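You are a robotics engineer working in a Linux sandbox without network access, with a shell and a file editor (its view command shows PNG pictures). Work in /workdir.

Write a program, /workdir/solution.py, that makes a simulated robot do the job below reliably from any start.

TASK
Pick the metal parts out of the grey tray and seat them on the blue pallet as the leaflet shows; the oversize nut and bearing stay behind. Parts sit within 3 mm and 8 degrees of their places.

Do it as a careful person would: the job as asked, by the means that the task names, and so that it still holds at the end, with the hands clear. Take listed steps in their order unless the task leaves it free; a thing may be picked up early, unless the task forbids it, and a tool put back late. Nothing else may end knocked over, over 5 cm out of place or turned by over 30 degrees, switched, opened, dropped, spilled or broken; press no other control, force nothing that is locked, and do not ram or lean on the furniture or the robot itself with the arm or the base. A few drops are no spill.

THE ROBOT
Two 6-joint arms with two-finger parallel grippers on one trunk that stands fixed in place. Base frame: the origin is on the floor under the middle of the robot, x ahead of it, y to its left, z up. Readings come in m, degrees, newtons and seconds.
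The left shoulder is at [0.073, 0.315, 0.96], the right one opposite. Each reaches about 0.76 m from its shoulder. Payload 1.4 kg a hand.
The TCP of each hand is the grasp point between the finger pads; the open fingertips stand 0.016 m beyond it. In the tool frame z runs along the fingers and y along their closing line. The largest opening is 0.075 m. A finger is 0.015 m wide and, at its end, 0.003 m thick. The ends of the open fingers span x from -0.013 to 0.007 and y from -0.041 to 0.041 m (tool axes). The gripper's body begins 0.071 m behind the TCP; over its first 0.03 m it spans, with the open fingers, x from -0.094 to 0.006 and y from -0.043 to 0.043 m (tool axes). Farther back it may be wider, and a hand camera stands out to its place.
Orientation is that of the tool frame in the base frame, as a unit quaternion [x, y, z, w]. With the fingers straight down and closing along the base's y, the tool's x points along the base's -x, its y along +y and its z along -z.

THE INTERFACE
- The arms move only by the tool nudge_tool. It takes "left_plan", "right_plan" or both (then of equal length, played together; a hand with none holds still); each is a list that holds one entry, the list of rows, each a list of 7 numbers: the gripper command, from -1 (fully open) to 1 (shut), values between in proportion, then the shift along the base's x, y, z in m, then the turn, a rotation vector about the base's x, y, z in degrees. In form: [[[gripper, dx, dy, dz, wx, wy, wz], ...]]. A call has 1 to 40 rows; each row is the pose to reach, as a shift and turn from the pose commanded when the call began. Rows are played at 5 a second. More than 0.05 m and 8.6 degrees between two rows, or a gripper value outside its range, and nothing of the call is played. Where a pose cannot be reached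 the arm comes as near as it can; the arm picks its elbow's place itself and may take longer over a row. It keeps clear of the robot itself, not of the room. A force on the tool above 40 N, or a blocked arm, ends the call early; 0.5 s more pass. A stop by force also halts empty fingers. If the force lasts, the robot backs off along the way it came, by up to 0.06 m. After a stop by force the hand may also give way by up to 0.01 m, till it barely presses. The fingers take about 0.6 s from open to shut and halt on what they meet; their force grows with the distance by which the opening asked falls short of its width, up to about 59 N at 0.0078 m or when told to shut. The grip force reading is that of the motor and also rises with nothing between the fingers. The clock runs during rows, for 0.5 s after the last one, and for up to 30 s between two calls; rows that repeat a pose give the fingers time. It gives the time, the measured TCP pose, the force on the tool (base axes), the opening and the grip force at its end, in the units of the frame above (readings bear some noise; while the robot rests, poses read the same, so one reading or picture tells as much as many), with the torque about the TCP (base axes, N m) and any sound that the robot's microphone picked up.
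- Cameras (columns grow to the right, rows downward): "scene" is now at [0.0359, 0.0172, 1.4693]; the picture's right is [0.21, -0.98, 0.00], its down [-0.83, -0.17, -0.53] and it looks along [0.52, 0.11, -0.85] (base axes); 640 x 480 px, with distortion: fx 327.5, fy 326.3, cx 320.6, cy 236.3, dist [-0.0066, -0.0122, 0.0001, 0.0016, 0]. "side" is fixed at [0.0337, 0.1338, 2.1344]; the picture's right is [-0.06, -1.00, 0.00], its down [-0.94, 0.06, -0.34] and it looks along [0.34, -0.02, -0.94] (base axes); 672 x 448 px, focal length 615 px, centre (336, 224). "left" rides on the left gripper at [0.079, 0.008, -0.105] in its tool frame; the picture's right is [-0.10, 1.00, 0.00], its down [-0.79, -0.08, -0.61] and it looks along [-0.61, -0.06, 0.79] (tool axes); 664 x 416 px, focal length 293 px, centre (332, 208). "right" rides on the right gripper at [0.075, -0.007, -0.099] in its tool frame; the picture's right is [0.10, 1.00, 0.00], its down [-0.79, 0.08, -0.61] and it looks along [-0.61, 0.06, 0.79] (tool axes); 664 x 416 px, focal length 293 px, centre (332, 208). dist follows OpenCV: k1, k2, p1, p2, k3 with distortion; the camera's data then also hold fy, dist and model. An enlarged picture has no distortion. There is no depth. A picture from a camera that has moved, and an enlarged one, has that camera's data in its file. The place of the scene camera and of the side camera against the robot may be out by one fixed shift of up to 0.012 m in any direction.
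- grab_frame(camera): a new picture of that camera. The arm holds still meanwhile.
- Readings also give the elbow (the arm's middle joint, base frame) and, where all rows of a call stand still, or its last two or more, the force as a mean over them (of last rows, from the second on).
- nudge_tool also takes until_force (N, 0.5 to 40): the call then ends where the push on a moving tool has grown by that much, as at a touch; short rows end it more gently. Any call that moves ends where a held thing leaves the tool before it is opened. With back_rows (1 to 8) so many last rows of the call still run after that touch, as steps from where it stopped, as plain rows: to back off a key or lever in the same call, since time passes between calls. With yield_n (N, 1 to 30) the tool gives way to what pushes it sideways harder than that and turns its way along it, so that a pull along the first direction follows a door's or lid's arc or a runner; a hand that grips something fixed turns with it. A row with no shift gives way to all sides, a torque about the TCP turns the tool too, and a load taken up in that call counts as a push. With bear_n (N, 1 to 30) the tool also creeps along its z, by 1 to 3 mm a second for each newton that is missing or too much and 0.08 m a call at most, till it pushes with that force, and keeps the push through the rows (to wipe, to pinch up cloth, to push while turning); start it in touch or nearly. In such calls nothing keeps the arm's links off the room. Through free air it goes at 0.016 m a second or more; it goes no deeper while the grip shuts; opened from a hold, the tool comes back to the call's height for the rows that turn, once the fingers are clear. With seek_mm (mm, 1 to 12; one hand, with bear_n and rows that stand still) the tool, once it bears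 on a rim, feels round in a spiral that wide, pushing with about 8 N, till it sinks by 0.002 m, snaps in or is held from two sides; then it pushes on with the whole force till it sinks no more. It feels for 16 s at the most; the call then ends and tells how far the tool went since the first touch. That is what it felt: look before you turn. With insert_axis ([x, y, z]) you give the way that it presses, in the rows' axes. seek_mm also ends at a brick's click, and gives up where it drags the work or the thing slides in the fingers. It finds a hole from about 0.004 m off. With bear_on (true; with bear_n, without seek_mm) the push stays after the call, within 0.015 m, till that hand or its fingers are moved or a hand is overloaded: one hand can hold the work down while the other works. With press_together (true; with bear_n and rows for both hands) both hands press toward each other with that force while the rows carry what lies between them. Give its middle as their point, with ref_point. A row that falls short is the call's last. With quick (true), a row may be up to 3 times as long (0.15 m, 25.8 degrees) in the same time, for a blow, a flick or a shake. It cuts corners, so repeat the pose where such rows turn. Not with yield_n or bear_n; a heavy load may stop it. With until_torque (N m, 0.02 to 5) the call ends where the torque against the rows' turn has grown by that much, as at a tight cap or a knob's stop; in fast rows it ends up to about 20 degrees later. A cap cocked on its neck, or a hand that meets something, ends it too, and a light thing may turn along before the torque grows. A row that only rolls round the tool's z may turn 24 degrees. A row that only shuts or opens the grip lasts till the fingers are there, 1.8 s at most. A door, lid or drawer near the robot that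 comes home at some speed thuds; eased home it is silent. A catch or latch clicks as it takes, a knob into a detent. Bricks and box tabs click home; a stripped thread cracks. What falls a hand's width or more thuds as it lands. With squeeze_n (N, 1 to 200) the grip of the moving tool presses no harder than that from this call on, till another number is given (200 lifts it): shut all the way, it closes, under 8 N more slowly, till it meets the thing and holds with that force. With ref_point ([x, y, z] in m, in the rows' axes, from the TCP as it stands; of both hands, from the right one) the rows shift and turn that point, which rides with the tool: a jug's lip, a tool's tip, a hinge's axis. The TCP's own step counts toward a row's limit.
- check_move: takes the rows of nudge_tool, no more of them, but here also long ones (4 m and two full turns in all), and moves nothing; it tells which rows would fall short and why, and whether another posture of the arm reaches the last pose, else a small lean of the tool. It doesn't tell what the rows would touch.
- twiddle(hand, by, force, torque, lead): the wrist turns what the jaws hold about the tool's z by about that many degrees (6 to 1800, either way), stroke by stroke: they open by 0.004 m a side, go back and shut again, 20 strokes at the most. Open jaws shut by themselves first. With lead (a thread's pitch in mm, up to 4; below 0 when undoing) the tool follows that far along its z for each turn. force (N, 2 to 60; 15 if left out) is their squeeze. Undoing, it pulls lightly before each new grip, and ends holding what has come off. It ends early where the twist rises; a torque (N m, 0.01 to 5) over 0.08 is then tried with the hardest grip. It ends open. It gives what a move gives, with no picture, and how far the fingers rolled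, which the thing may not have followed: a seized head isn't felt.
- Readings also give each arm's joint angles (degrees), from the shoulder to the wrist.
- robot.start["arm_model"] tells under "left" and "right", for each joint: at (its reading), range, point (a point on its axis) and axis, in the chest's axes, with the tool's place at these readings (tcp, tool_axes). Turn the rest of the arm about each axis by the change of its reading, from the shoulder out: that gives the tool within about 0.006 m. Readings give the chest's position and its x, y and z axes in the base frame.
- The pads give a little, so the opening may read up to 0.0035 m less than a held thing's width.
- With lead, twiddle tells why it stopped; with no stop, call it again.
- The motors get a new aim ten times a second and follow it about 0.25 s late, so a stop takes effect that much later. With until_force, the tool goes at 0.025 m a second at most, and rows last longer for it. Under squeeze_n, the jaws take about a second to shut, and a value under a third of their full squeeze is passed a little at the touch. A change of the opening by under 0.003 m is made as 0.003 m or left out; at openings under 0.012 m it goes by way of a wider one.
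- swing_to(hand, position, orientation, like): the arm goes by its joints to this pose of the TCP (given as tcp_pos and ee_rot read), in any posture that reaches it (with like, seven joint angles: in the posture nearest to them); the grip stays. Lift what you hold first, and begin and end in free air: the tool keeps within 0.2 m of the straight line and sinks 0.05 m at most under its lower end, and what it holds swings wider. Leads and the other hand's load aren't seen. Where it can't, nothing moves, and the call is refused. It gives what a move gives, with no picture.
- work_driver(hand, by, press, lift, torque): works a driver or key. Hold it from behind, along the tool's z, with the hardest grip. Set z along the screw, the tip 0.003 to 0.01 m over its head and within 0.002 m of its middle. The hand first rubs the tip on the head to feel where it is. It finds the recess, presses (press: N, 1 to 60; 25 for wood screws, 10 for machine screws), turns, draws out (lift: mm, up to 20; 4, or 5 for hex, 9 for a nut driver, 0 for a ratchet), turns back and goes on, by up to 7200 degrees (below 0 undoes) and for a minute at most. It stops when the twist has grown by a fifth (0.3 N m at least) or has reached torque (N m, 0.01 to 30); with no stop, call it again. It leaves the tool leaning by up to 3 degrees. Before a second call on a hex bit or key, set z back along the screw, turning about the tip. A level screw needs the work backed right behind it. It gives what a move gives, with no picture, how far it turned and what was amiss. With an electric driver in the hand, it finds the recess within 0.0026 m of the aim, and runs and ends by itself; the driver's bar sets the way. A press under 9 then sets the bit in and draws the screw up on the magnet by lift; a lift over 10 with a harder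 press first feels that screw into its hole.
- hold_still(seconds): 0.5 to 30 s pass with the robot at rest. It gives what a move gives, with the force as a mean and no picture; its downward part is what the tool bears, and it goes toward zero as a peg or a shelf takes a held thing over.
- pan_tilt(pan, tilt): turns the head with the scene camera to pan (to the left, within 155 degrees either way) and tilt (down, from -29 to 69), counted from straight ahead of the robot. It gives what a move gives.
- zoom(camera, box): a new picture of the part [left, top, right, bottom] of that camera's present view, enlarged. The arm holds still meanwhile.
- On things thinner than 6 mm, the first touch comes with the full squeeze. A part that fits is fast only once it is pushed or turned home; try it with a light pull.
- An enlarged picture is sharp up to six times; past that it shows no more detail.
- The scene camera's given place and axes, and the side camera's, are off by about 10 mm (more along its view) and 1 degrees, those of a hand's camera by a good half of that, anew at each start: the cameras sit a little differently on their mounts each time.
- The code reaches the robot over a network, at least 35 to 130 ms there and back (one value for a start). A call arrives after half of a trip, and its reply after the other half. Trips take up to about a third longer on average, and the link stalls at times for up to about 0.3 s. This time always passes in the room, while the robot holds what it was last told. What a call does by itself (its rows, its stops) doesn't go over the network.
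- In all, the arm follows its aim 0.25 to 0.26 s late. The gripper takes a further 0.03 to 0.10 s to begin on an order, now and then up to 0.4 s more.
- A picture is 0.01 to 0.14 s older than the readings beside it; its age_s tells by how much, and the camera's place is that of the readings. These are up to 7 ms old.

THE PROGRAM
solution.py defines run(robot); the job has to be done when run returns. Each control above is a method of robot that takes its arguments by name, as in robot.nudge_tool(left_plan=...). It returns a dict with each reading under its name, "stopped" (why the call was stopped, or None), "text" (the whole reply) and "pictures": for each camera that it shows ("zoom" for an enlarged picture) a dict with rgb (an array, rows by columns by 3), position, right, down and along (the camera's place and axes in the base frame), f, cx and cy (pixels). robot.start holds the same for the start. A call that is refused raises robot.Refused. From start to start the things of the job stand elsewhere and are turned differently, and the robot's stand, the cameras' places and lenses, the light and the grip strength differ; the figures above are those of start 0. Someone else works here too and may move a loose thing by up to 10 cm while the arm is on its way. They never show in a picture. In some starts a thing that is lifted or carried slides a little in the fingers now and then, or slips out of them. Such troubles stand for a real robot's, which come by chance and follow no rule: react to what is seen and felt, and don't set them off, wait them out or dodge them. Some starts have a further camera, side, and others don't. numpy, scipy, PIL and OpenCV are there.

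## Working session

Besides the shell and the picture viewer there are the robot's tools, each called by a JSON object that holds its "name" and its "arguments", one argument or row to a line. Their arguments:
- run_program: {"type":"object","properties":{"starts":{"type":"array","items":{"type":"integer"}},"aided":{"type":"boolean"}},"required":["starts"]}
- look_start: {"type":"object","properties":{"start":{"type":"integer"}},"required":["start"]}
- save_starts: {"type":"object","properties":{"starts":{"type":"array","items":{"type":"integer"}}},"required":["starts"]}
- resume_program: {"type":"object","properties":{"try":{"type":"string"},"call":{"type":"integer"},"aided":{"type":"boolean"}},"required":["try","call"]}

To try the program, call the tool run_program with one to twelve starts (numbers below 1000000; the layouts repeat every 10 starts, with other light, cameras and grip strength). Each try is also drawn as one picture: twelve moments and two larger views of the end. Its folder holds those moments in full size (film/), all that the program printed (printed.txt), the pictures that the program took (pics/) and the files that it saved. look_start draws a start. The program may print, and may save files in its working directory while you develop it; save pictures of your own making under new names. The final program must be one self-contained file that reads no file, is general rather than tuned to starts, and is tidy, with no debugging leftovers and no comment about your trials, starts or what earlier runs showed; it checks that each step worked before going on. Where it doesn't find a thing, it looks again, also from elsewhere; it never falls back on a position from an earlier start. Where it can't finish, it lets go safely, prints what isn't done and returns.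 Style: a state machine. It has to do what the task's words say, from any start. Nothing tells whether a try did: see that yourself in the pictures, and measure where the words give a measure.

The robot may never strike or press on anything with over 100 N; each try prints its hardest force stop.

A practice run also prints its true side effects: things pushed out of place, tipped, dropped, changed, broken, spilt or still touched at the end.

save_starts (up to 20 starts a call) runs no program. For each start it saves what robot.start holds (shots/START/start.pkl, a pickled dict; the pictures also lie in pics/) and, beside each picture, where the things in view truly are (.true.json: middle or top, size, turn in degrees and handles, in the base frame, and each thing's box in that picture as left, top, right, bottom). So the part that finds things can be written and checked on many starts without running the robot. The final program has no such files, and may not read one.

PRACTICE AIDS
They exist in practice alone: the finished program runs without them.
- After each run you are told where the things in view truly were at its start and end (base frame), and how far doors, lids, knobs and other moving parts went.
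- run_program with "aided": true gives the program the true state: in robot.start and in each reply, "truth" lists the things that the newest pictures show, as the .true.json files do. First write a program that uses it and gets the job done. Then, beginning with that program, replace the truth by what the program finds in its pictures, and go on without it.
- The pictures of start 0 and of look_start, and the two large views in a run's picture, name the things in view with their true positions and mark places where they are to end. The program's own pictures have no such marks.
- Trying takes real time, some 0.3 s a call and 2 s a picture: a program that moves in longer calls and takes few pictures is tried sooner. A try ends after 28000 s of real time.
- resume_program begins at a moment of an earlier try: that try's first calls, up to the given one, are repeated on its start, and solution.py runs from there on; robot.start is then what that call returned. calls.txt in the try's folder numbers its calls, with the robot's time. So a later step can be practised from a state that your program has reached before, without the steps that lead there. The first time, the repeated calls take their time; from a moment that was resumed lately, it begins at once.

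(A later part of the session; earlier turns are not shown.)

```bash
cd /workdir/dev; cat job.py; cat rec.py
```

```text
# ---------------------------------------------------------------- the job

TRIES, PUSH = 14, 7 * MM
HEAD_POSES = [(0, 55), (0, 55), (0, 47), (14, 58), (-14, 58), (0, 64), (28, 50), (-28, 50)]


class Job:
    """The state machine: each state is a method that returns the next one, or None at the end."""

    def __init__(self, robot):
        self.link = Link(robot)
        self.arms, self.head, self.scene = self.link.arms, self.link.head, Scene(self.link.head)
        self.relief = self.planner = self.move = self.due = self.held = self.origin = self.goal = None
        self.tries, self.deliveries, self.blind, self.searched = collections.Counter(), 0, 0, False
        self.misses, self.dice = collections.defaultdict(list), np.random.default_rng(0)

    def run(self):
        state, faults = self.prepare, 0
        while state:
            if DEBUG: log(state.__name__)
            try:
                state = state()
            except (self.link.robot.Refused, ValueError, cv2.error) as fault:
                if DEBUG: log('FAULT', _tb.format_exc())
                print(f"The step '{state.__name__}' failed: {fault}")
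                faults += 1
                state = self.survey if faults < 10 else self.finish if faults < 12 else None

    # ---- states

    def prepare(self):
        """Finds each hand's camera on its hand, and gets the arms out of the head camera's way."""
        for arm in self.arms:
            for turn in (-25, -10, -40):
                arm.swing(np.array([turn, -5, 88, 55, 90, 0]) * DEG)
                if arm.find_fingertips():
                    break
            arm.swing(PARK)
        self.head.turn(*HEAD_POSES[0])
        return self.survey

    def survey(self):
        """Parks the arms and looks at the pallet, the tray and all the parts."""
        for arm in self.arms:
            self.park(arm)
        if self.held and not self.holding():
            return self.lose
        if not self.scene.survey([apply(arm.tool(), hand_points(arm, arm.opening)) for arm in self.arms], self.held):
            return self.look_round
        self.relief, self.searched = Relief(self.scene), False
        if not self.arms[0].sightings and not self.arms[1].sightings:
            return self.calibrate
        if self.held:
            self.planner = Planner(self.arms, self.scene, self.held, self.planner.seat, self.dice, self.planner.away_from)
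        return self.deliver if self.held else self.choose

    def look_round(self):
        """The tray or the pallet was not seen: looks again, then from other head poses, for which the arms learn anew."""
        self.blind += 1
        if self.blind >= len(HEAD_POSES):
            return self.finish
        if HEAD_POSES[self.blind] != HEAD_POSES[self.blind - 1]:
            self.head.turn(*HEAD_POSES[self.blind])
            self.scene.wood = None
            for arm in self.arms:
                arm.sightings = []
        return self.survey

    def calibrate(self):
        """Shows each arm the tray and the pallet from several postures, to learn the arm's errors."""
        for arm in self.arms:
            things = sorted((self.scene.tray, self.scene.pallet), key=lambda thing: length(thing.frame[:3, 3] - shoulder(arm.hand)))
            for thing, count in zip(things, (5, 3)):
                for q in viewpoints(arm, self.relief, thing.frame[:3, 3], count):
                    if self.travel(arm, q, 44 * MM):
                        self.bearings(arm, self.scene.landmarks(), (9,) if len(arm.sightings) < 2 else (4, 9))
            self.park(arm)
        return self.survey if any(arm.sightings for arm in self.arms) else self.look_round

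    def choose(self):
        """Takes the leaflet's first open step, and the easiest part for it; one that lies astray goes first."""
        seat = next((seat for seat in self.scene.pallet.seats if not seat.filled and self.tries[seat] < TRIES), None)
        if seat is None:
            return self.finish
        parts = [part for part in self.scene.parts if part.kind is seat.kind]
        if seat.kind in self.scene.missing() and not self.searched and (not parts or not self.tries[seat, "search"]):
            self.tries[seat, "search"] += 1
            return self.search
        self.tries[seat] += 1
        astray = [part for part in parts if part.ground is not self.scene.foam or part.handled]
        for candidates, rough in itertools.product((astray, [part for part in parts if part not in astray]), (False, True)):
            planners = [Planner(self.arms, self.scene, part, seat, self.tries[seat] > 2 and self.dice) for part in candidates]
            moves = [(planner.taking(rough, self.misses[seat][1:]), planner) for planner in planners]
            self.move, self.planner = min(moves, key=lambda pair: pair[0].cost, default=(Move(), None))
            if self.move.cost < DEAD_END:
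                if DEBUG: log(seat.kind.name, say(self.move))
                return self.take
        if DEBUG: log(seat.kind.name, len(parts), 'NONE')
        self.tries[seat] += 2
        self.due = (astray or parts or [None])[0]
        return self.make_room if self.due else self.survey

    def make_room(self):
        """No grip fits the part that is due: picks a close neighbour of it to be laid aside."""
        gaps = {part: length(part.middle - self.due.middle) - part.kind.shape.radius for part in self.scene.parts}
        for part in sorted(gaps, key=gaps.get):
            seat = next((seat for seat in self.scene.pallet.seats if seat.kind is part.kind and not seat.filled), None)
            if seat and part is not self.due and gaps[part] < 0.055:
                self.planner = Planner(self.arms, self.scene, part, seat, away_from=self.due)
                self.move = self.planner.taking()
                if self.move.cost < DEAD_END:
                    if DEBUG: log(part.kind.name, say(self.move))
                    return self.take
        return self.survey

    def search(self):
        """Looks for missing parts with the hands' cameras: down along each wall of the tray, and onto the pallet."""
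        self.searched, wanted = True, self.scene.missing()
        walls = apply(self.scene.tray.frame, np.array([-X, Y, -Y, X]) * [*Tray.OUTER, 0] / 2 - Tray.DEPTH * Z)
        for place in [*walls[np.argsort(walls[:, 0])], self.scene.pallet.frame[:3, 3]]:
            for arm in sorted(self.arms, key=lambda arm: length(place - shoulder(arm.hand))):
                if any(self.travel(arm, q, 44 * MM) for q in viewpoints(arm, self.relief, place, 1)):
                    self.comb(arm)
                    break
            for arm in self.arms:
                self.park(arm)
            if self.scene.missing() != wanted:
                break
        self.relief = Relief(self.scene)
        return self.choose

    def take(self):
        """Looks at the part from above, closes the fingers on it and lifts it.

        If the hand's camera keeps failing to make it out, every fourth try goes by what the head has just seen.
        """
        arm, grip, part = self.move.arm, self.move.grip, self.planner.part
        part.frame, part.doubted, misses = self.move.frame, True, self.misses[self.planner.seat]
        misses.append(self.move)
        arm.aim_opening(grip.opening)
        if not self.hover(arm, self.move.tool, 0.06):
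            return self.survey
        seen = Part(part.kind, self.as_seen(arm, part.frame), part.ground, propped=part.propped)
        view = arm.look(seen.middle + corners([0.035] * 3))
        fit = refit(seen, view, 16 * MM, 10 * DEG, sink=1.2 * MM)
        if DEBUG: note('take', part.kind.name, view, seen, fit, (fit.frame - seen.frame)[:3, 3] * 1e3)
        if fit.share < 0.33 and len(misses) % 4:
            return self.survey
        tool = (seen.frame if fit.share < 0.33 else fit.frame) @ grip.frame
        if arm.alight(tool, LIFT, 2.5 * MM, 2 * MM) is None:
            return self.back_off
        shift = step_between(tool, arm.tool())[:3] * [1, 0, 1]
        arm.set_opening(0)
        if DEBUG: log('grip', round(arm.opening * 1e3, 1), 'off', step_between(tool, arm.tool())[:3] * 1e3)
        if not self.holding():
            return self.back_off
        misses.clear()
        self.scene.parts.remove(part)
        self.held, self.origin, self.deliveries = Part(part.kind, part.frame), part.frame, 0
        self.move.grip = Grip(grip.frame @ pose(shift=shift), grip.width, rough=grip.rough)
        arm.glide(raised(arm.tool(), LIFT))
        return self.deliver

    def deliver(self):
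        """Carries the part to over its seat or, if this grip does not get it there, to over a bare place or its old one."""
        arm, grip = self.move.arm, self.move.grip
        if not self.holding():
            return self.lose
        self.deliveries += 1
        if self.deliveries > 1:
            self.planner.dice = self.dice
        move = self.planner.placing(arm, grip, to_seat=self.deliveries <= 3)
        if DEBUG: log(say(move))
        if self.deliveries > 9:
            return self.let_go
        if move.cost == math.inf or self.deliveries > 7:
            move = Move(DEAD_END, arm, grip, self.origin)
        if not (self.hover(arm, move.tool, 0.055 if move.seat else 0.04) and self.holding()):
            return self.deliver
        self.move = move
        return self.line_up if move.seat else self.set_down

    def set_down(self):
        """Lowers the part onto the bare place under it."""
        arm, frame = self.move.arm, self.move.frame
        tool = self.as_seen(arm, frame) @ self.move.grip.frame
        if not (arm.glide(raised(tool, LIFT), raised(tool, 5 * MM)) and self.holding()):
            return self.deliver
        arm.glide(raised(tool, -4 * MM), pace=0.005)
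        if DEBUG: log('down', (arm.tool() - tool)[:3, 3] * 1e3)
        foot = apply(frame, self.held.kind.shape.hull)[:, 2].min()
        part = Part(self.held.kind, frame, min(self.scene.grounds, key=lambda ground: abs(ground.height - foot)))
        part.handled, part.doubted = True, self.move.grip.rough
        self.scene.parts.append(part)
        return self.back_off

    def let_go(self):
        """No good place can be reached: lowers the part onto whatever is under it."""
        arm = self.move.arm
        tools = raised(arm.tool(), -np.arange(0, 0.3, 2 * MM))
        free = (self.planner.relief.clearance(tools, self.bulk(arm)) > 0) & ~np.isnan(arm.solve(tools, 0.0)[:, 0])
        arm.glide(tools[max(np.argmin(free) - 1, 0)])
        return self.back_off

    def line_up(self):
        """Brings the part just over its seat, as the hand's camera sees both."""
        arm, seat, pallet = self.move.arm, self.move.seat, self.scene.pallet
        for last in (False, True):
            self.measure_grip()
            offset = self.bearings(arm, [pallet, *pallet.seated()])
            if not self.holding():
                return self.lose
            if offset is None:
                return self.survey
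            self.goal = offset @ self.move.tool
            if self.planner.seating(arm, self.move.grip).cost == math.inf:
                return self.deliver
            if not (last or arm.glide(raised(self.goal, seat.entry + 7 * MM))):
                return self.deliver
        return self.insert

    def insert(self):
        """Lowers the part into its seat; where it stays on top, tries again a little to each side."""
        arm, seat = self.move.arm, self.move.seat
        aim = arm.alight(raised(self.goal, seat.entry + 4 * MM), 0.01, 1.2 * MM, 4 * MM)
        twists = about(Z, np.array([1, 1, -1, -1, 1, -1, 0]) * 3 * DEG * bool(seat.kind.sides))
        for shift in [] if aim is None else [0 * X, *circle(3.2 * MM, 6)[0]]:
            over = pose(shift=shift) @ aim
            pushed = raised(over, -seat.entry - 4 * MM - PUSH)
            arm.glide(*[over] * bool(shift.any()), pushed, pace=0.006)
            if DEBUG: log('in', (arm.tool() - self.goal)[:3, 3] * 1e3)
            if (arm.tool() - self.goal)[2, 3] > 1.2 * MM and self.holding():
                arm.glide(*turned(pose(shift=[*circle(3 * MM, 6)[0], 0 * X]) @ pushed, twists))
                if DEBUG: log('wiggled', (arm.tool() - self.goal)[:3, 3] * 1e3)
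            if not self.holding():
                break
            if (arm.tool() - self.goal)[2, 3] < max(3.2 * MM, 0.4 * seat.entry):
                seat.filled = True
                return self.back_off
            arm.glide(raised(over, 2 * MM))
        if not self.holding():
            return self.lose
        arm.glide(raised(self.goal, seat.entry + LIFT))
        return self.deliver

    def lose(self):
        """The part has left the fingers: lifts them before they open. The next survey tells whether it fell into its seat."""
        if DEBUG: log('LOST', self.held.kind.name, round(self.move.arm.opening * 1e3, 1), self.move.arm.tool()[:3, 3] * 1e3)
        if self.move.seat:
            self.move.seat.filled = True
        self.move.arm.glide(raised(self.move.arm.tool(), LIFT))
        return self.back_off

    def back_off(self):
        """Stops pressing, lets go and lifts the fingers clear."""
        arm = self.move.arm
        arm.follow([arm.q])
        arm.set_opening(self.move.grip.opening)
        self.held = None
        arm.glide(raised(arm.tool(), LIFT))
        self.relief = Relief(self.scene)
        return self.survey

    def finish(self):
        """Lays down what is still held, goes back once to the steps that failed, and tells how the job stands."""
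        if self.held:
            self.deliveries = max(self.deliveries, 3)
            return self.deliver
        left = [seat for seat in self.scene.pallet.seats if not seat.filled]
        if left and self.blind < len(HEAD_POSES) and not self.tries["again"]:
            print("Trying once more: " + ", ".join(seat.kind.name for seat in left))
            self.tries = collections.Counter({"again": 1, **{seat: TRIES // 2 for seat in left}})
            return self.survey
        print("Not seated: " + ", ".join(seat.kind.name for seat in left) if left else "All twelve parts are seated.")
        return None

    # ---- steps that states share

    def holding(self):
        return self.move.grip.holds(self.move.arm.opening)

    def load(self, arm):
        """Points on what the arm holds, in its tool's frame."""
        held = self.held and arm is self.move.arm
        return apply(inv(self.move.grip.frame), self.held.kind.shape.hull[::2]) if held else np.zeros((0, 3))

    def bulk(self, arm):
        return np.vstack([hand_points(arm, max(arm.opening, arm.aimed_opening())), self.load(arm)])

    def travel(self, arm, goal, wanted=14 * MM, relief=None, most_lack=0.59):
        """Swings an arm to these readings, if there is a way with room enough; tells whether it got there."""
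        stops, lack = route(arm, relief or self.relief, goal, self.bulk(arm), wanted)
        if DEBUG and lack > 0.3: log('ROUTE LACKS', round(lack, 2))
        return lack <= most_lack and arm.swing(*stops)

    def hover(self, arm, tool, height):
        q = arm.solve(raised(tool, LIFT), 0.0)
        return not np.isnan(q[0]) and self.travel(arm, perch(arm, q, tool[2, 3] + height), relief=self.planner.relief)

    def park(self, arm):
        if np.abs(arm.q - PARK).max() > 3 * DEG:
            if any(self.travel(arm, PARK, 24 * MM, most_lack=1) if self.relief else arm.swing(PARK) for _ in range(3)):
                arm.settle(PARK)

    def look(self, arm):
        """A whole picture of a hand's camera that knows what hides things in it, and what is too far off to tell."""
        view = arm.look()
        view.hide(view.silhouette(apply(arm.tool(), self.load(arm)), 3 * MM), beyond=0.55)
        return view

    def bearings(self, arm, things, reaches=(3, 7)):
        """Corrects an arm by what its camera sees of known things; gives how far off they still seem, or None."""
        view = self.look(arm)
        middle = np.r_[arm.tool()[:2, 3], self.scene.deck.height]
        group = Group([thing for thing in things if length(thing.frame[:3, 3] - middle) < 0.6], pose(shift=middle))
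        for reach in reaches if group.members else ():
            fit = sight(group, view, arm.tool(), reach)
            if DEBUG: note('pallet', '', view, group, fit, step_between(arm.tool(), fit.frame @ inv(group.frame) @ arm.tool()) * np.repeat([1e3, 1 / DEG], 3), fit.count)
            if fit.share > 0.55 and fit.count > 40:
                return arm.learn(group.frame, view, fit)
        return None

    def as_seen(self, arm, frame):
        """A pose in the scene, corrected for what is left of the arm's errors where it now stands."""
        offset = self.bearings(arm, self.scene.landmarks())
        return frame if offset is None else offset @ frame

    def comb(self, arm):
        """Sweeps all that the hand's camera sees for missing parts."""
        back = inv(self.as_seen(arm, np.eye(4)))

        def corrected(view):
            view.frame = back @ view.frame
            return view

        whole = corrected(self.look(arm))
        for ground in self.scene.grounds:
            self.scene.sweep(ground, whole, lambda place: corrected(arm.look(place + corners([0.045, 0.045, 0.01]))))

    def measure_grip(self):
        """Finds the held part in the hand's camera; between the pads it can only have slid, or turned about their line."""
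        arm, grip, part = self.move.arm, self.move.grip, self.held
        tool, shape = arm.tool(), part.kind.shape
        part.frame = tool @ inv(grip.frame)
        view = arm.look(part.middle + corners([shape.radius + 0.012] * 2 + [shape.height / 2 + 0.01]))
        for other in self.scene.pallet.seated():
            if 0 < view.inside(other.middle)[2] < view.inside(part.middle)[2]:
                view.hide(other.cover(view, 2 * MM))
        slides = grid(span(6 * MM, 1.5 * MM), [0], span(6 * MM, 1.5 * MM))
        frames = [tool @ pose(rot(turn * Y), PAD + slides) @ pose(shift=-PAD) @ inv(grip.frame) for turn in span(12 * DEG, 4 * DEG)]
        scores = np.concatenate([rank(part, view, group, 0.8 * MM) for group in frames])
        covariance = hinged(grip.frame @ pose(shift=PAD), [2 * MM, 0.5 * MM, 2 * MM, 0.01, 0.04, 0.015])
        fits = [fit_edges(part, view, start, covariance, [2, 1.2, 0.8, 0.6], part.frame)
                for start in [part.frame, *distinct(np.concatenate(frames), scores, 2, 3 * MM, 0.02)]]
        fit = max(fits, key=lambda fit: fit.share * (1.1 if fit is fits[0] else 1))
        if DEBUG: note('held', part.kind.name, view, part, fit, step_between(tool @ pose(shift=PAD), fit.frame @ grip.frame @ pose(shift=PAD)) * np.repeat([1e3, 1 / DEG], 3))
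        if fit.share > 0.35:
            self.move.grip = Grip(inv(fit.frame) @ tool, grip.width)


def run(robot):
    Job(robot).run()

import pickle as _pk, time as _time, traceback as _tb, os as _os
np.set_printoptions(precision=1,suppress=True,linewidth=170)
DEBUG=True
_L=[]
def log(*a): _L.append('%d '%len(REC.log)+' '.join(str(x) for x in a))
def say(m):
    if m.cost==math.inf: return 'NONE'
    T=m.frame@m.grip.frame; q=m.arm.solve(T); G=m.grip.frame
    return '%s%.1f a%d t%d j6=%.0f w%d %s'%(m.arm.hand[0].upper(),m.cost,math.degrees(math.copysign(math.acos(min(1,-G[2,2])),-G[2,0])),math.copysign(math.degrees(math.acos(min(1,-T[2,2]))),-T[2,0]),q[5]/DEG,m.grip.width*1e3,('seat' if m.seat else '@%.2f,%.2f,%.2f'%tuple(m.frame[:3,3]))+(' ROUGH%d'%math.degrees(math.acos(np.clip(m.frame[2,2],-1,1))) if m.grip.rough else ''))
def note(what,name,view,model,fit,*more):
    if what in('take','held','still','sits','pallet') : REC.views.append(dict(n=len(REC.log),what=what,name=name,cam=view.frame.copy(),prior=model.frame.copy(),fit=fit.frame,share=fit.share,ground=getattr(getattr(model,'ground',None),'name',None)))
    if what in('still','sits','locate','identify'):
        REC.notes.append((len(REC.log),what,name,fit.share,more))
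        if what=='identify' or fit.share>{'still':.5,'sits':.47,'locate':.64}[what] and (what!='sits' or (more[0]<1.7 and more[1]<.3)): return
    log(' ',what,name,'%.2f'%fit.share,*[np.round(m,1) if np.ndim(m) else round(float(m),2) for m in more])
    im=(view.rgb[:,:,::-1]*255).astype('u1').copy(); E=edges_in_sight(model,view,fit.frame); U=view.pixels(apply(fit.frame,E.points)[E.seen])
    for u in U:
        if abs(u).max()<5000: cv2.circle(im,tuple(int(x) for x in u*8),6,(0,0,255),-1,cv2.LINE_AA,3)
    if what in('still','sits') and len(U): im=cv2.resize(cv2.getRectSubPix(im,(200,150),tuple(map(float,U.mean(0)))),None,fx=2,fy=2)
    cv2.imwrite('n%04d_%s_%s.jpg'%(len(REC.log),what,name.replace(' ','')),im)
class Rec:
    def __init__(s,r):
        s.r=r; s.start=r.start; s.Refused=r.Refused; s.log=[]; s.t0=_time.time(); s.notes=[]; s.views=[]; s.dice=np.random.default_rng(int(r.start["pictures"]["scene"]["rgb"].sum()))
    def __getattr__(s,name):
        def f(**k):
            if DROP and name=='nudge_tool' and JOB.held and JOB.holding() and _L and _state() in('deliver','take','line_up'):
                key=list(k)[0]; rows=[list(x) for x in k[key][0]]
                if len(rows)>=4 and s.dice.uniform()<DROP*len(rows)/16:
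                    i=s.dice.integers(1,len(rows)-1); n=len(rows); rows=rows[:i+1]+[list(rows[min(j,n-1)]) for j in range(i+1,max(n,i+7))]
                    for x in rows[i:i+3]: x[0]=float(np.clip(1-2*(JOB.move.grip.width+.006)/.075,-1,1))
                    if len(rows)<=40: k={key:[rows]}; log('DROP',JOB.held.kind.name,'row',i,'of',n,(JOB.move.arm.tool()[:3,3]+rows[i][1:4])*1e3)
            a=getattr(s.r,name)(**k)
            b=dict(a); b['pictures']={c:{x:y for x,y in p.items() if x!='rgb'} for c,p in a.get('pictures',{}).items()}
            s.log.append((name,k,b))
            if a.get('stopped'): log('[stopped]',a['stopped'])
            if 'out of reach' in a.get('text',''): log('[reach]',[l[55:150] for l in a['text'].split('\n') if 'out of reach' in l])
            if 'sound' in a or 'thud' in a.get('text',''): log('[sound]',a.get('sound'),[l for l in a['text'].split('\n') if 'thud' in l])
            if len(s.log)>LIMIT: raise SystemExit
            return a
        return f
    def save(s):
        _pk.dump(dict(start=s.start,log=s.log,notes=s.notes,views=s.views,arms=[dict(hand=a.hand,sightings=a.sightings,mount=a.mount,errors=a.errors) for a in JOB.arms]),open('rec.pkl','wb')); open('log.txt','w').write('\n'.join(_L)+'\n')
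_run=run
LIMIT=1500
DROP=0
def _state():
    for l in _L[::-1]:
        w=l.split()
        if len(w)==2 and hasattr(Job,w[1]): return w[1]
def run(robot):
    global REC,JOB
    REC=Rec(robot)
    JOB=Job(REC)
    try: JOB.run()
    except SystemExit: print('LIMIT')
    finally:
        REC.save(); print('real',round(_time.time()-REC.t0),'cpu',round(_time.process_time()))
```

```bash
cd /workdir/dev; cat t50.py t52.py base.py lg.py odd.sh; python lg.py 027_start74 440 640 | cut -c1-170 | head -120
```

```text
# the current code on a recorded survey: python t50.py run call  (call: the survey's grab_frame, counted from 1)
exec(open('base.py').read())
np.set_printoptions(precision=3,suppress=True)
def scene_at(run,ns,quiet=False):
    r=Replay('/workdir/runs/'+run); st={}
    class L:
        def call(_,name,**k):
            i0=st['i']
            if name=='grab_frame': return r.reply(i0)
            c=[i for i in range(i0+1,len(r.log)) if r.log[i][0]=='zoom' and r.log[i][1]['camera']=='scene' and all(r.log[j][0] in('zoom','grab_frame') for j in range(i0,i))]
            return r.reply(min(c,key=lambda i:np.abs(np.subtract(r.log[i][1]['box'],k['box'])).sum()))
    G=[i for i,l in enumerate(r.log) if l[0]=='grab_frame' and l[1]['camera']=='scene']
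    sc=Scene(Head(L()))
    for n in [0]+ns:
        st['i']=next(i for i in G if i>=n); t=time.time(); ok=sc.survey([])
        print(run,st['i']+1,ok,'%.0fs'%(time.time()-t),'missing',[k.name for k in sc.missing()],'filled',sum(s.filled for s in sc.pallet.seats),[(p.kind.name,p.ground.name,p.middle,round(math.degrees(math.acos(p.up[2])))) for p in sc.parts if p.propped or p.ground is not sc.foam])
    return sc
DEBUG=True
def note(*a): pass
def log(*a): print('   ',*a)
if __name__=='__main__': scene_at(sys.argv[1],[int(x) for x in sys.argv[2].split(',')])
# planner smoke test on a recorded survey
from t50 import *
import t50
run=sys.argv[1]
r=Replay('/workdir/runs/'+run); link=Link(r); sc=Scene(link.head)
for arm in link.arms:
    arm.swing(np.array([-25,-5,88,55,90,0])*DEG); ok=arm.find_fingertips(); arm.swing(PARK)
link.head.turn(0,55)
print(sc.survey([apply(a.tool(),hand_points(a,a.opening)) for a in link.arms]),len(sc.parts))
print([footprint(sc.head.whole,p,.75)[0] for p in sc.strays(sc.table,sc.head.whole)])
for seat in sc.pallet.seats[::2]:
    part=next(p for p in sc.parts if p.kind is seat.kind)
    for rough in (False,True):
        t=time.time(); m=Planner(link.arms,sc,part,seat).taking(rough); print(seat.kind.name,rough,round(m.cost,1),'%.1fs'%(time.time()-t),end='; ')
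    t=time.time(); pl=Planner(link.arms,sc,part,seat,away_from=sc.parts[0]); m=pl.taking(); print('aside',round(m.cost,1),pl.placing(m.arm,m.grip).frame[:3,3],'%.1fs'%(time.time()-t))
for _f in ('kin','vis','shapes','pallet','arm','find','plan'): exec(open(f'/workdir/dev/{_f}.py').read())
import pickle,json,glob,sys,time
from scipy.optimize import least_squares
np.set_printoptions(precision=2,suppress=True,linewidth=190)
from mont import mont
from PIL import Image
def loadpic(path):
    j=json.load(open(path[:-4]+'.json')); j['rgb']=np.array(Image.open(path).convert('RGB')); return j
def draw(view,frame,model,scale=1,crop=None,im=None,col=(0,0,255)):
    if im is None: im=cv2.resize((view.rgb[:,:,::-1]*255).astype('u1'),None,fx=scale,fy=scale,interpolation=cv2.INTER_CUBIC)
    E=edges_in_sight(model,view,frame); P=apply(frame,E.points)
    U=(view.pixels(P[E.seen])+.5)*scale-.5
    for u in U:
        if abs(u).max()<5000: cv2.circle(im,tuple(int(x) for x in u*8),6,col,-1,cv2.LINE_AA,3)
    if crop and len(U): im=cv2.getRectSubPix(im,(crop,crop),tuple(map(float,(U.max(0)+U.min(0))/2)))
    return im
DEBUG=False
class Replay:
    """plays back a recorded run call by call"""
    class Refused(Exception): pass
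    def __init__(s,folder):
        s.folder=folder; R=pickle.load(open(folder+'/rec.pkl','rb')); s.start,s.log,s.notes=R['start'],R['log'],R['notes']; s.i=0
        files=sorted((f for f in glob.glob(folder+'/pics/*.png') if '/000_' not in f),key=lambda f:int(f.split('/')[-1].split('_')[0]))
        s.files=dict(zip([i for i,l in enumerate(s.log) if l[2]['pictures']],files))
    def reply(s,i):
        a=dict(s.log[i][2]); a['pictures']={c:dict(p,rgb=np.array(Image.open(s.files[i]).convert('RGB'))) for c,p in a['pictures'].items()}
        return a
    def __getattr__(s,name):
        def f(**k):
            assert s.log[s.i][0]==name,(s.i+1,s.log[s.i][0],name)
            s.i+=1; return s.reply(s.i-1)
        return f
def opening(folder):
    r=Replay(folder); link=Link(r); scene=Scene(link.head)
    for arm in link.arms:
        arm.swing(np.array([-25,-5,88,55,90,0])*DEG); ok=arm.find_fingertips(); arm.swing(PARK)
    link.head.turn(0,55)
    ok=scene.survey([apply(a.tool(),hand_points(a,a.opening)) for a in link.arms])
    return r,link,scene
def restored(s):
    """scene and calibrated arms from run 014"""
    r=Replay(f'/workdir/runs/014_start{s}'); link=Link(r); scene=Scene(link.head); n=r.notes[-1]
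    _,scene.pallet.frame,scene.tray.frame,parts,scene.bare,scene.tall,C,cal=n
    link.head.whole=View(r.reply(13)['pictures']['scene']); link.head.whole.frame=C
    scene.table.height=scene.tray.frame[2,3]-.117; scene.foam.height=scene.tray.frame[2,3]-.053; scene.pallet.frame[2,3]=scene.deck.height=scene.table.height+.025
    scene.parts=[Part(KINDS[k],f,scene.foam) for k,f in parts]
    for a,(e,m) in zip(link.arms,cal): a.adopt(e); a.mount=m; a.q=PARK
    return link,scene
# terse log: one line a move; only odd values are shown in full
import sys,re
import numpy as np
def vec(s):
    m=re.search(r'\[([^\]]*)\]',s); return np.array([float(x) for x in m.group(1).split()]) if m else None
def f(v): return '['+' '.join('%.0f'%x for x in v)+']'
for run in sys.argv[1].split(','):
  lo,hi=(int(sys.argv[2]),int(sys.argv[3])) if len(sys.argv)>2 else (0,10**6)
  out=[];print('==',run)
  for l in open('/workdir/runs/%s/log.txt'%run):
    n,_,t=l.strip().partition(' '); t=re.sub(' +',' ',t).strip()
    if not n.isdigit() or not lo<=int(n)<=hi: continue
    w=t.split()
    if re.search(r'[LR][0-9.]+ a-?\d+ t',t) or t.endswith('NONE'):
        out.append(('\n%s '%n if not re.match(r'[LR][0-9.]+ |NONE',t) else '> ')+re.sub(r' w\d+','',t).replace('j6=','j'))
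    elif len(w)==1 and w[0] in('survey','choose','take','deliver','back_off','insert','set_down','line_up','prepare','approach'): pass
    elif w[0]=='miss':
        v=vec(t); out.append('m'+f(v) if np.linalg.norm(v)>5 else '.')
    elif w[0]=='take': out.append('T'+w[2][1:]+(f(vec(t)) if np.linalg.norm(vec(t))>5 else ''))
    elif w[0]=='held': out.append('H'+w[2][1:]+(f(vec(t)) if abs(vec(t)).max()>3 else ''))
    elif w[0] in('pallet','tray'): out.append(w[0][0].upper()+w[1][1:]+(f(vec(t)) if abs(vec(t)).max()>5 else ''))
    elif w[0]=='grip': out.append('g'+w[1]+(f(vec(t)) if abs(vec(t)).max()>3 else ''))
    elif w[0] in('in','wiggled','down'): out.append(w[0][0]+'%.0f'%vec(t)[2])
    else: out.append('|'+t[:70]+'|')
  print(' '.join(out).replace('. .','..').replace('. .','..'))
#!/bin/bash
cd /workdir/dev; python judge.py "$1_*" | grep -v 'OK \[\] \[\] All' | cut -c1-170
for r in ../runs/$1_*; do echo "== ${r##*/}: $(grep -E 'stopped|reach|sound|LOST|ROUTE|FAULT|NONE|search|swept|sits|still|let_go|look_round|make_room|locate|on top' $r/log.txt | tr -s ' ' | cut -c1-60 | tr '\n' ';')" | cut -c1-700
python lg.py ${r##*/} | grep -E ' i-?[0-9]+ w-?[0-9]+ i|T\.[0-3]|H\.[0-4]|P\.[0-5]|g0\.0|m\[[^]]*[0-9][0-9]' | sed -E 's/\|SETTLE[^|]*\|//g' | cut -c1-230; done
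== 027_start74

448 bearing R0.3 a11 t11 j24 @0.41,-0.10,0.75 P.84 T.89 . g46.0 > R0.2 a11 t12 j-46 seat H.80 P.80 H.79 P.79 .... i-0 
475 nut L6.2 a21 t21 j-2 @0.61,0.16,0.81 P.79 T.86 m[-0 -0 -5] . g23.0[2 3 2] > L5.3 a21 t21 j13 @0.41,-0.13,0.75 P.85 d0 
498 nut R2.1 a32 t31 j8 @0.41,-0.13,0.75 P.84 T.83 . g23.0 > R0.9 a32 t32 j13 seat H.80 P.77 H.93 P.75 ..... i4 w2 
527 nut 1 NONE |make_room| 
530 nut 1 NONE |make_room| 
533 nut 1 NONE |make_room| 
536 nut 1 NONE |make_room| 
539 nut 1 NONE |make_room| 
542 key R1.2 a21 t22 j30 @0.45,0.05,0.81 P.80 T.90 . g18.8 > R0.7 a21 t22 j17 seat |SETTLE False [ 0.1 -2.5 2.6 -2.2 0.2 -0. ]| H.77 P.82 H.94 P.83 . i-0 
569 key L4.3 a21 t23 j-19 @0.60,0.22,0.81 P.91 T.88 . g19.2 > L3.8 a21 t21 j25 @0.43,-0.13,0.75 P.85 d-0 
591 key R0.3 a0 t0 j47 @0.44,-0.13,0.75 P.83 T.77 . g19.2 > R0.3 a0 t0 j18 seat H.70 P.87 H.70 P.86 ..... i-0 |finish| 
622 nut 1 NONE |make_room| 
625 nut 1 NONE |make_room| 
628 nut 1 NONE |make_room| |finish|
```

```bash
cd /workdir/dev; cat arm.py
```

```text
# ---------------------------------------------------------------- the arms

TIP = np.array([0.005, 0.0, 0.016])
FULL_OPENING = 0.075
PARK = np.array([-52, 2, 92, 80, 90, 0]) * DEG
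FRICTION = np.array([0.28, 0.74, 0.48, 0.42, 0.36, 0.3]) * DEG
PLAY = np.array([0.05, 0.1, 0.1, 0.1, 0.1, 0.1]) * DEG
ERROR_SPREAD = np.repeat([0.04, 0.02, 0.025, 0.02, 0.012], [6, 4, 3, 2, 3])


def finger_back(z):
    """The tool's x of a finger's slanted edge at the tool's z."""
    return np.interp(z, [-0.054, -0.04, -0.019, 0.016], [-0.094, -0.054, -0.03, -0.005])


def finger_thickness(z):
    return np.interp(z, [-0.049, -0.011, 0.016], [0.022, 0.007, 0.003])


def loads(q):
    """Stand-ins for gravity's torque on the joints."""
    _, lean, elbow, bend, roll, _ = np.moveaxis(q, -1, 0)
    upper, fore, pitch = np.sin(lean), np.sin(lean + elbow - FORE_SKEW), lean + elbow + bend - math.pi
    hand, none = -np.sin(pitch) * np.sin(roll), 0 * lean
    return np.stack([none, upper + 0.8 * fore + 0.25 * hand - 1.3, fore + 0.3 * hand - 0.95, hand,
                     np.cos(roll) * np.cos(pitch), none], -1)


def eased(count):
    part = np.arange(1, count + 1) / count
    return part * part * (3 - 2 * part) if count > 3 else part


def enlarged(link, camera, lens, points, most):
    """A picture of that camera, enlarged round these points as far as they allow; lens is a whole view of it."""
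    if points is not None:
        pixels = np.clip(lens.pixels(points), 0, lens.size)
        half = lens.size / 2 * max(1 / most, (np.ptp(pixels, axis=0) / lens.size).max())
        if half[0] < 0.45 * lens.size[0]:
            middle = np.clip((pixels.min(0) + pixels.max(0)) / 2, half, lens.size - half)
            box = np.r_[middle - half, middle + half].round(1).tolist()
            return View(link.call("zoom", camera=camera, box=box)["pictures"]["zoom"])
    return View(link.call("grab_frame", camera=camera)["pictures"][camera])


class Arm:
    """One arm: its readings, what is known of their errors, its camera and its motion."""

    def __init__(self, link, hand):
        self.link, self.hand = link, hand
        self.read(link.robot.start)
        self.command, self.way, self.grip = self.q, np.zeros(6), -1.0
        self.unsure = self.stopped = False
        self.lens = View(link.robot.start["pictures"][hand])
        self.mount = inv(forward(hand, self.q)) @ self.lens.frame
        self.sightings, self.offset = [], np.zeros(3)
        self.adopt(np.zeros(len(ERROR_SPREAD)))

    def read(self, reply):
        q = np.radians(np.delete(reply[self.hand + "_joint angles"], 2))
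        places = forward(self.hand, q + np.r_[np.zeros((1, 6)), 1e-5 * np.eye(6)])[:, :3, 3]
        slope, miss = (places[1:] - places[0]).T / 1e-5, reply[self.hand + "_tcp_pos"] - places[0]
        self.q = q + slope.T @ np.linalg.solve(slope @ slope.T + 0.02 * np.eye(3), miss)
        self.opening = reply[self.hand + "_gripper_width"]

    def adopt(self, errors):
        """Takes on these errors: the joints' offsets and sag, the base's shift and tilt, and the hand's twist."""
        self.errors, foot = errors, shoulder(self.hand)
        self.base = pose(rot([*errors[13:15], 0]), foot + errors[10:13]) @ pose(shift=-foot)
        self.twist = pose(rot(errors[15:]), TIP) @ pose(shift=-TIP)

    def drift(self, q):
        return self.errors[:6] + np.r_[0, self.errors[6:10], 0] * loads(q)

    def tool(self, q=None):
        """Where the tool truly is at these readings."""
        q = self.q if q is None else q
        return self.base @ forward(self.hand, q + self.drift(q)) @ self.twist

    def solve(self, tools, margin=0.03):
        """The readings at which the tool truly has these poses; not a number where it cannot."""
        bent = inverse(self.hand, inv(self.base) @ tools @ inv(self.twist))
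        q = bent - self.drift(bent - self.drift(bent))
        fine = within_range(q, margin) & within_range(inverse(self.hand, pose(shift=-self.offset) @ tools), margin)
        return np.where((fine & ~cramped(self.hand, q, 0.4 * margin))[..., None], q, np.nan)

    def learn(self, known, view, fit):
        """Refits the arm's errors to all its sightings of known things; gives how far off this one still seems."""
        noise = 4 * fit.covariance + hinged(inv(fit.frame) @ self.tool(), [0.7 * MM] * 3 + [0.003] * 3)
        self.sightings.append((self.q, self.mount @ inv(view.frame) @ fit.frame, known,
                               np.linalg.inv(np.linalg.cholesky(noise))))
        qs, seen, knowns, weights = (np.array(column) for column in zip(*self.sightings))

        def misses(errors):
            self.adopt(errors)
            steps = step_between(self.tool(qs) @ seen, knowns)
            return np.r_[(weights @ steps[..., None]).ravel(), errors / ERROR_SPREAD]

        self.adopt(least_squares(misses, self.errors, x_scale=0.01, loss="soft_l1", f_scale=3).x)
        self.offset = (self.tool(qs) - forward(self.hand, qs))[:, :3, 3].mean(0)
        return self.tool() @ seen[-1] @ inv(known)

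    def look(self, points=None, most=6.0):
        """A picture of the hand's camera: all of it, or enlarged round these points."""
        tool, opening = self.tool(), self.opening
        self.lens.frame = tool @ self.mount
        view = enlarged(self.link, self.hand, self.lens, points, most)
        view.frame, view.hides = self.lens.frame, lambda places: self.hides(apply(inv(tool), places), opening)
        return view

    def hides(self, points, opening):
        """Which points, given in the tool's frame, the fingers or the gripper's body hide from the camera."""
        eye, half, margin = self.mount[:3, 3], opening / 2, 1.2 * MM
        run = points - eye

        def crossing(axis, level):
            part = (level - eye[axis]) / np.where(np.abs(run[..., axis]) < 1e-9, 1e-9, run[..., axis])
            return (part > 0) & (part < 1), np.moveaxis(eye + part[..., None] * run, -1, 0)

        met, (x, y, z) = crossing(0, 0.007)
        hidden = met & (z < TIP[2] + margin) & (np.abs(y) > half - margin) & (np.abs(y) < half + finger_thickness(z) + margin)
        hidden |= met & (z < -0.055)
        for side in (-1, 1):
            met, (x, y, z) = crossing(1, side * (half - 0.4 * MM))
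            hidden |= met & (z < TIP[2] + margin) & (x < 0.007 + margin) & (x > finger_back(z) - margin)
        return hidden

    def send(self, commands):
        """Plays joint commands as rows of tool poses; tells whether all were played."""
        steps, last = [], self.command
        for q in commands:
            gap = step_between(forward(self.hand, last), forward(self.hand, q))
            count = int(max(length(gap[:3]) / 0.044, length(gap[3:]) / 0.135)) + 1
            steps += list(np.linspace(last, q, count + 1)[1:])
            last = q
        while steps:
            origin, tools = forward(self.hand, self.command), forward(self.hand, np.array(steps[:40]))
            turns = np.degrees(rotvec(tools[:, :3, :3] @ origin[:3, :3].T))
            count = np.argmax(np.r_[length(turns) > 150, True])
            rows = np.c_[[self.grip] * len(tools), tools[:, :3, 3] - origin[:3, 3], turns][:count]
            reply = self.link.call("nudge_tool", **{self.hand + "_plan": [rows.tolist()]})
            self.stopped = bool(reply["stopped"])
            if self.stopped or "out of reach" in reply["text"]:
                self.command, self.way, self.unsure = self.q, np.zeros(6), True
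                return False
            self.command, steps = steps[count - 1], steps[count:]
        return True

    def follow(self, path):
        """Moves through joint readings, leading each joint by its friction; tells whether it was not stopped."""
        commands, last = [], self.q
        for q in path:
            moving = np.abs(q - last) > PLAY
            self.way, last = np.where(moving, np.sign(q - last), self.way), np.where(moving, q, last)
            commands.append(q + self.way * FRICTION)
        return self.send(commands)

    def settle(self, q):
        """Commands joint angles outright: rows are relative, so after one fell short the command is not known."""
        tool = forward(self.hand, q)
        try:
            reply = self.link.call("swing_to", hand=self.hand, position=tool[:3, 3].tolist(),
                                   orientation=Rotation.from_matrix(tool[:3, :3]).as_quat().tolist(),
                                   like=np.insert(np.degrees(q), 2, 0).tolist())
        except self.link.robot.Refused:
            return
        self.unsure = bool(reply["stopped"])
        self.command, self.way = self.q if self.unsure else q, np.zeros(6)

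    def swing(self, *stops):
        """Moves by the joints through free air to each of these readings; tells whether it came near them all."""
        for stop in stops:
            gap = step_between(forward(self.hand, self.q), forward(self.hand, stop))
            rows = max(length(gap[:3]), length(gap[3:]) / 3.2, np.abs(stop - self.q).max() / 3.7) / 0.029
            self.follow(self.q + np.outer(eased(int(rows) + 2), stop - self.q))
            if self.stopped:
                return False
            if self.unsure or np.abs(stop - self.q).max() > 2.5 * DEG:
                if DEBUG: log('SETTLE', self.unsure, (stop - self.q) / DEG)
                self.settle(stop)
            if np.abs(stop - self.q).max() > 3.5 * DEG:
                return False
        return True

    def glide(self, *tools, pace=0.012):
        """Moves the tool in straight lines through these poses; tells whether it could."""
        path, last = [], self.tool()
        for tool in tools:
            gap = step_between(last, tool)
            parts = eased(int(max(length(gap[:3]), length(gap[3:]) / 5) / pace) + 2)
            path.append(self.solve(moved(last, np.outer(parts, gap)), 0.0))
            last = tool
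        path = np.concatenate(path)
        return not np.isnan(path[-1, 0]) and self.follow(path[~np.isnan(path[:, 0])])

    def alight(self, tool, rise, across, along):
        """Comes down on a pose from rise above it, anew while it misses by more than across or, in height, along.

        Gives the pose that it aimed at in the end, or None if something is in the way.
        """
        aim = tool
        for attempt in range(5):
            if not self.glide(raised(aim, 0.01 if attempt else rise), aim):
                return None
            if (self.tool() - aim)[2, 3] > 6 * MM:
                self.glide(aim)
            miss = (self.tool() - tool)[:3, 3]
            if DEBUG: log('miss', miss * 1e3)
            if length(miss) > 9 * MM:
                return None
            if length(miss[:2]) < across and abs(miss[2]) < along:
                break
            aim = pose(shift=-0.45 * miss) @ aim
        return aim

    def aim_opening(self, opening):
        """Sets the opening that the next rows ask for."""
        self.grip = float(np.clip(1 - 2 * opening / FULL_OPENING, -1, 1))

    def aimed_opening(self):
        return (1 - self.grip) / 2 * FULL_OPENING

    def set_opening(self, opening):
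        self.aim_opening(opening)
        return self.send([self.command] * 2)

    def find_fingertips(self):
        """Places the camera on the tool by the open fingertips: the tops of what darkens when the fingers open."""
        self.set_opening(0.01)
        shut = self.look(apply(self.tool(), TIP + corners([0.012, 0.05, 0.012])))
        self.set_opening(FULL_OPENING)
        opened = self.look(apply(self.tool(), TIP + corners([0.012, 0.05, 0.012])))
        before, after = (view.smooth(1.0).sum(-1) for view in (shut, opened))
        before = before * np.median(after[:40] / (before[:40] + 1e-4))
        dark = cv2.morphologyEx((after < 0.55 * before).astype(np.uint8), cv2.MORPH_OPEN, np.ones((3, 3), np.uint8))
        count, labels, stats, _ = cv2.connectedComponentsWithStats(dark)
        if count < 3:
            return False
        pixels = []
        for label in 1 + np.argsort(-stats[1:, cv2.CC_STAT_AREA])[:2]:
            rows, columns = np.nonzero(labels == label)
            pixels.append([columns[rows <= rows.min() + opened.focal[0] / 130].mean(), rows.min() - 0.5])
        rays = unit(opened.rays(sorted(pixels))) @ self.mount[:3, :3].T
        tips = TIP + np.outer([-1, 1], Y) * (self.opening / 2 + 1.5 * MM)
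        across = np.eye(3) - rays[:, :, None] * rays[:, None, :]
        place = np.linalg.solve(across.sum(0), (across @ tips[:, :, None]).sum(0))[:, 0]
        if length(across[0] @ (tips[0] - place)) > 1.5 * MM or length(place - self.mount[:3, 3]) > 0.035:
            return False
        self.mount = pose(self.mount[:3, :3], place)
        return True


class Head:
    """The scene camera; trim is the turn that levels it."""

    def __init__(self, link):
        self.link, self.trim = link, np.eye(4)
        self.whole, self.closeups = None, []

    def turn(self, pan, tilt):
        self.link.call("pan_tilt", pan=pan, tilt=tilt)
        self.whole = None

    def level(self, frame):
        """Turns the picture of the room about the camera until that frame stands upright; gives the frame."""
        before = self.whole.frame
        self.whole.frame = turned(before, onto(frame[:3, 2], Z))
        self.trim = self.trim @ inv(before) @ self.whole.frame
        return self.whole.frame @ inv(before) @ frame

    def look(self, points=None, most=6.0):
        view = enlarged(self.link, "scene", self.whole, points, most)
        view.frame = view.frame @ self.trim
        if points is None:
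            self.whole, self.closeups = view, []
        return view

    def closeup(self, centre, radius=0.045):
        """The sharpest picture round a point, taken anew unless one since the last whole picture shows it."""
        points = centre + corners([radius, radius, 0.01])
        for view in self.closeups:
            if view.holds(view.pixels(points)).all():
                return view
        self.closeups.append(self.look(points))
        return self.closeups[-1]


class Link:
    """The robot's calls, with the arms' readings kept up to date."""

    def __init__(self, robot):
        self.robot = robot
        self.arms = [Arm(self, hand) for hand in SIDE]
        self.head = Head(self)

    def call(self, name, **arguments):
        reply = getattr(self.robot, name)(**arguments)
        if "left_tcp_pos" in reply:
            for arm in self.arms:
                arm.read(reply)
        return reply
```

```bash
cd /workdir/dev; cat kin.py
```

```text
"""Seats the drive kit's parts from the grey tray on the blue pallet, in the leaflet's order.

A state machine (class Job) surveys the table with the head camera, plans one move, carries it out under the hand
cameras and surveys again. Lengths are in metres and angles in radians; poses are 4 x 4 matrices.
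"""
import collections
import functools
import itertools
import math

import cv2
import numpy as np
from scipy.optimize import least_squares
from scipy.spatial import cKDTree
from scipy.spatial.transform import Rotation

# ---------------------------------------------------------------- geometry

MM, DEG = 0.001, math.pi / 180
X, Y, Z = np.eye(3)


def rot(vectors):
    """Rotation matrices of rotation vectors."""
    vectors = np.asarray(vectors, float)
    if vectors.ndim == 1:
        return cv2.Rodrigues(vectors)[0]
    return Rotation.from_rotvec(vectors.reshape(-1, 3)).as_matrix().reshape(vectors.shape + (3,))


def rotvec(matrix):
    return Rotation.from_matrix(matrix).as_rotvec()


def about(axis, angles):
    """Rotation matrices for angles about one unit axis."""
    cross = np.cross(np.eye(3), axis)
    return np.eye(3) + np.multiply.outer(np.sin(angles), cross) + np.multiply.outer(1 - np.cos(angles), cross @ cross)


def pose(matrix=np.eye(3), shift=(0, 0, 0)):
    out = np.zeros(np.broadcast_shapes(np.shape(matrix)[:-2], np.shape(shift)[:-1]) + (4, 4))
    out[..., :3, :3], out[..., :3, 3], out[..., 3, 3] = matrix, shift, 1
    return out


def inv(frame):
    back = np.swapaxes(frame[..., :3, :3], -1, -2)
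    return pose(back, -(back @ frame[..., :3, 3:])[..., 0])


def apply(frame, points):
    """Points of a frame (or of each of many frames) in the frame outside it."""
    shift = frame[:3, 3] if frame.ndim == 2 else frame[..., None, :3, 3]
    return np.asarray(points, float) @ np.swapaxes(frame[..., :3, :3], -1, -2) + shift


def raised(frame, height):
    return pose(shift=np.multiply.outer(height, Z)) @ frame


def turned(frame, matrix):
    """The frame turned about its own origin, by a rotation given in the outer axes."""
    return pose(matrix @ frame[..., :3, :3], frame[..., :3, 3])


def moved(frame, step):
    return frame @ pose(rot(step[..., 3:]), step[..., :3])


def step_between(frame, other):
    change = inv(frame) @ other
    return np.concatenate([change[..., :3, 3], rotvec(change[..., :3, :3])], -1)


def unit(vector):
    vector = np.asarray(vector, float)
    return vector / (np.linalg.norm(vector, axis=-1, keepdims=True) + 1e-12)


def length(vector):
    return np.linalg.norm(vector, axis=-1)


def onto(vector, other):
    """The shortest rotation that takes one direction onto another."""
    axis = np.cross(vector, other)
    return rot(unit(axis) * math.atan2(length(axis), np.dot(vector, other)))


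def levelled(frame):
    return turned(frame, onto(frame[:3, 2], Z))


def span(reach, step):
    """Values from -reach to reach, with zero among them."""
    return np.arange(-int(reach / step + 0.01), int(reach / step + 0.01) + 1) * step


def grid(*axes):
    return np.stack(np.meshgrid(*axes, indexing="ij"), -1).reshape(-1, len(axes))


def corners(half_sizes):
    return grid(*[[-half, half] for half in half_sizes])


# ---------------------------------------------------------------- kinematics

SIDE = {"left": -1.0, "right": 1.0}
DOWN = np.diag([-1.0, 1.0, -1.0])
UPPER, FORE, FORE_SKEW = 0.264, math.hypot(0.245, 0.06), math.atan2(0.06, 0.245)
WRIST, HAND, CRANK = 0.074, 0.1663, 0.044
LOW = np.array([-148, -88, 2, -88, 2, -118]) * DEG
HIGH = np.array([75, 118, 175, 88, 178, 118]) * DEG
BULK = np.vstack([grid([-0.094, 0.006], [-0.052, 0.052], [-0.065, -0.175]), grid([0.1], [-0.02, 0.02], [-0.11]),
                  grid([0], [-0.04, 0.04], [0.016])])


def shoulder(hand):
    return np.array([0.06, -0.3 * SIDE[hand], 0.96])


def links(hand, q):
    """The frames of the six joints and of the tool, for joint angles."""
    s, frames, frame = SIDE[hand], [], pose(shift=shoulder(hand))
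    axes = (s * Z, Y, Y, Y, -s * X, -s * Z)
    steps = (0 * X, 0.02 * X, UPPER * Z, [0.245, 0, 0.06], -WRIST * Z, 0 * X)
    for axis, step, turn in zip(axes, steps, np.moveaxis(q - np.array([0, 0, 90, 90, 90, 0]) * DEG, -1, 0)):
        frame = frame @ pose(about(axis, turn), step)
        frames.append(frame)
    return frames + [frame @ pose(DOWN, [-CRANK, 0, -HAND])]


def forward(hand, q):
    return links(hand, q)[-1]


def inverse(hand, tools):
    """Joint angles (elbow up) for tool poses; not a number beyond the arm's length."""
    s, axes = SIDE[hand], tools[..., :3, :3]
    x, y, z = np.moveaxis(tools[..., :3, 3] + axes @ [-CRANK, 0, -HAND] - shoulder(hand), -1, 0)
    yaw = np.arctan2(y, x)
    cos, sin = np.cos(yaw)[..., None], np.sin(yaw)[..., None]
    outward, across = cos * axes[..., 0, :] + sin * axes[..., 1, :], cos * axes[..., 1, :] - sin * axes[..., 0, :]
    roll = -np.arcsin(np.clip(across[..., 2], -1, 1))
    pitch = np.arctan2(-outward[..., 2], -axes[..., 2, 2])
    spin = np.arctan2(across[..., 0], across[..., 1])
    reach, height = np.hypot(x, y) - 0.02 + WRIST * np.sin(pitch), z + WRIST * np.cos(pitch)
    bend = (reach ** 2 + height ** 2 - UPPER ** 2 - FORE ** 2) / (2 * UPPER * FORE)
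    bend = np.arccos(np.where(np.abs(bend) <= 1, bend, np.nan))
    lean = np.arctan2(reach, height) - np.arctan2(FORE * np.sin(bend), UPPER + FORE * np.cos(bend))
    elbow = bend + FORE_SKEW
    return np.stack([s * yaw, lean, elbow, pitch - lean - elbow + math.pi, math.pi / 2 + s * roll, s * spin], -1)


def within_range(q, margin):
    """Whether joint angles keep this margin to their limits, and a wider one to a straight elbow."""
    return ((q > LOW + margin) & (q < HIGH - margin)).all(-1) & (q[..., 2] > FORE_SKEW + 0.14 + 3 * margin)


def cramped(hand, q, margin=0.0):
    """Whether the hand would come too near the robot's own trunk at these joint angles."""
    x, y, z = np.moveaxis(apply(forward(hand, q), BULK), -1, 0)
    return ((x < 0.175 + margin - 0.02 * (z > 0.92)) & (np.abs(y) < 0.5) & (z < 1.12)).any(-1)


def tool_turn(yaw, pitch):
    """Fingers down, leaning by pitch toward the direction yaw, closing line level."""
    return about(Z, yaw) @ about(-Y, pitch) @ DOWN
```

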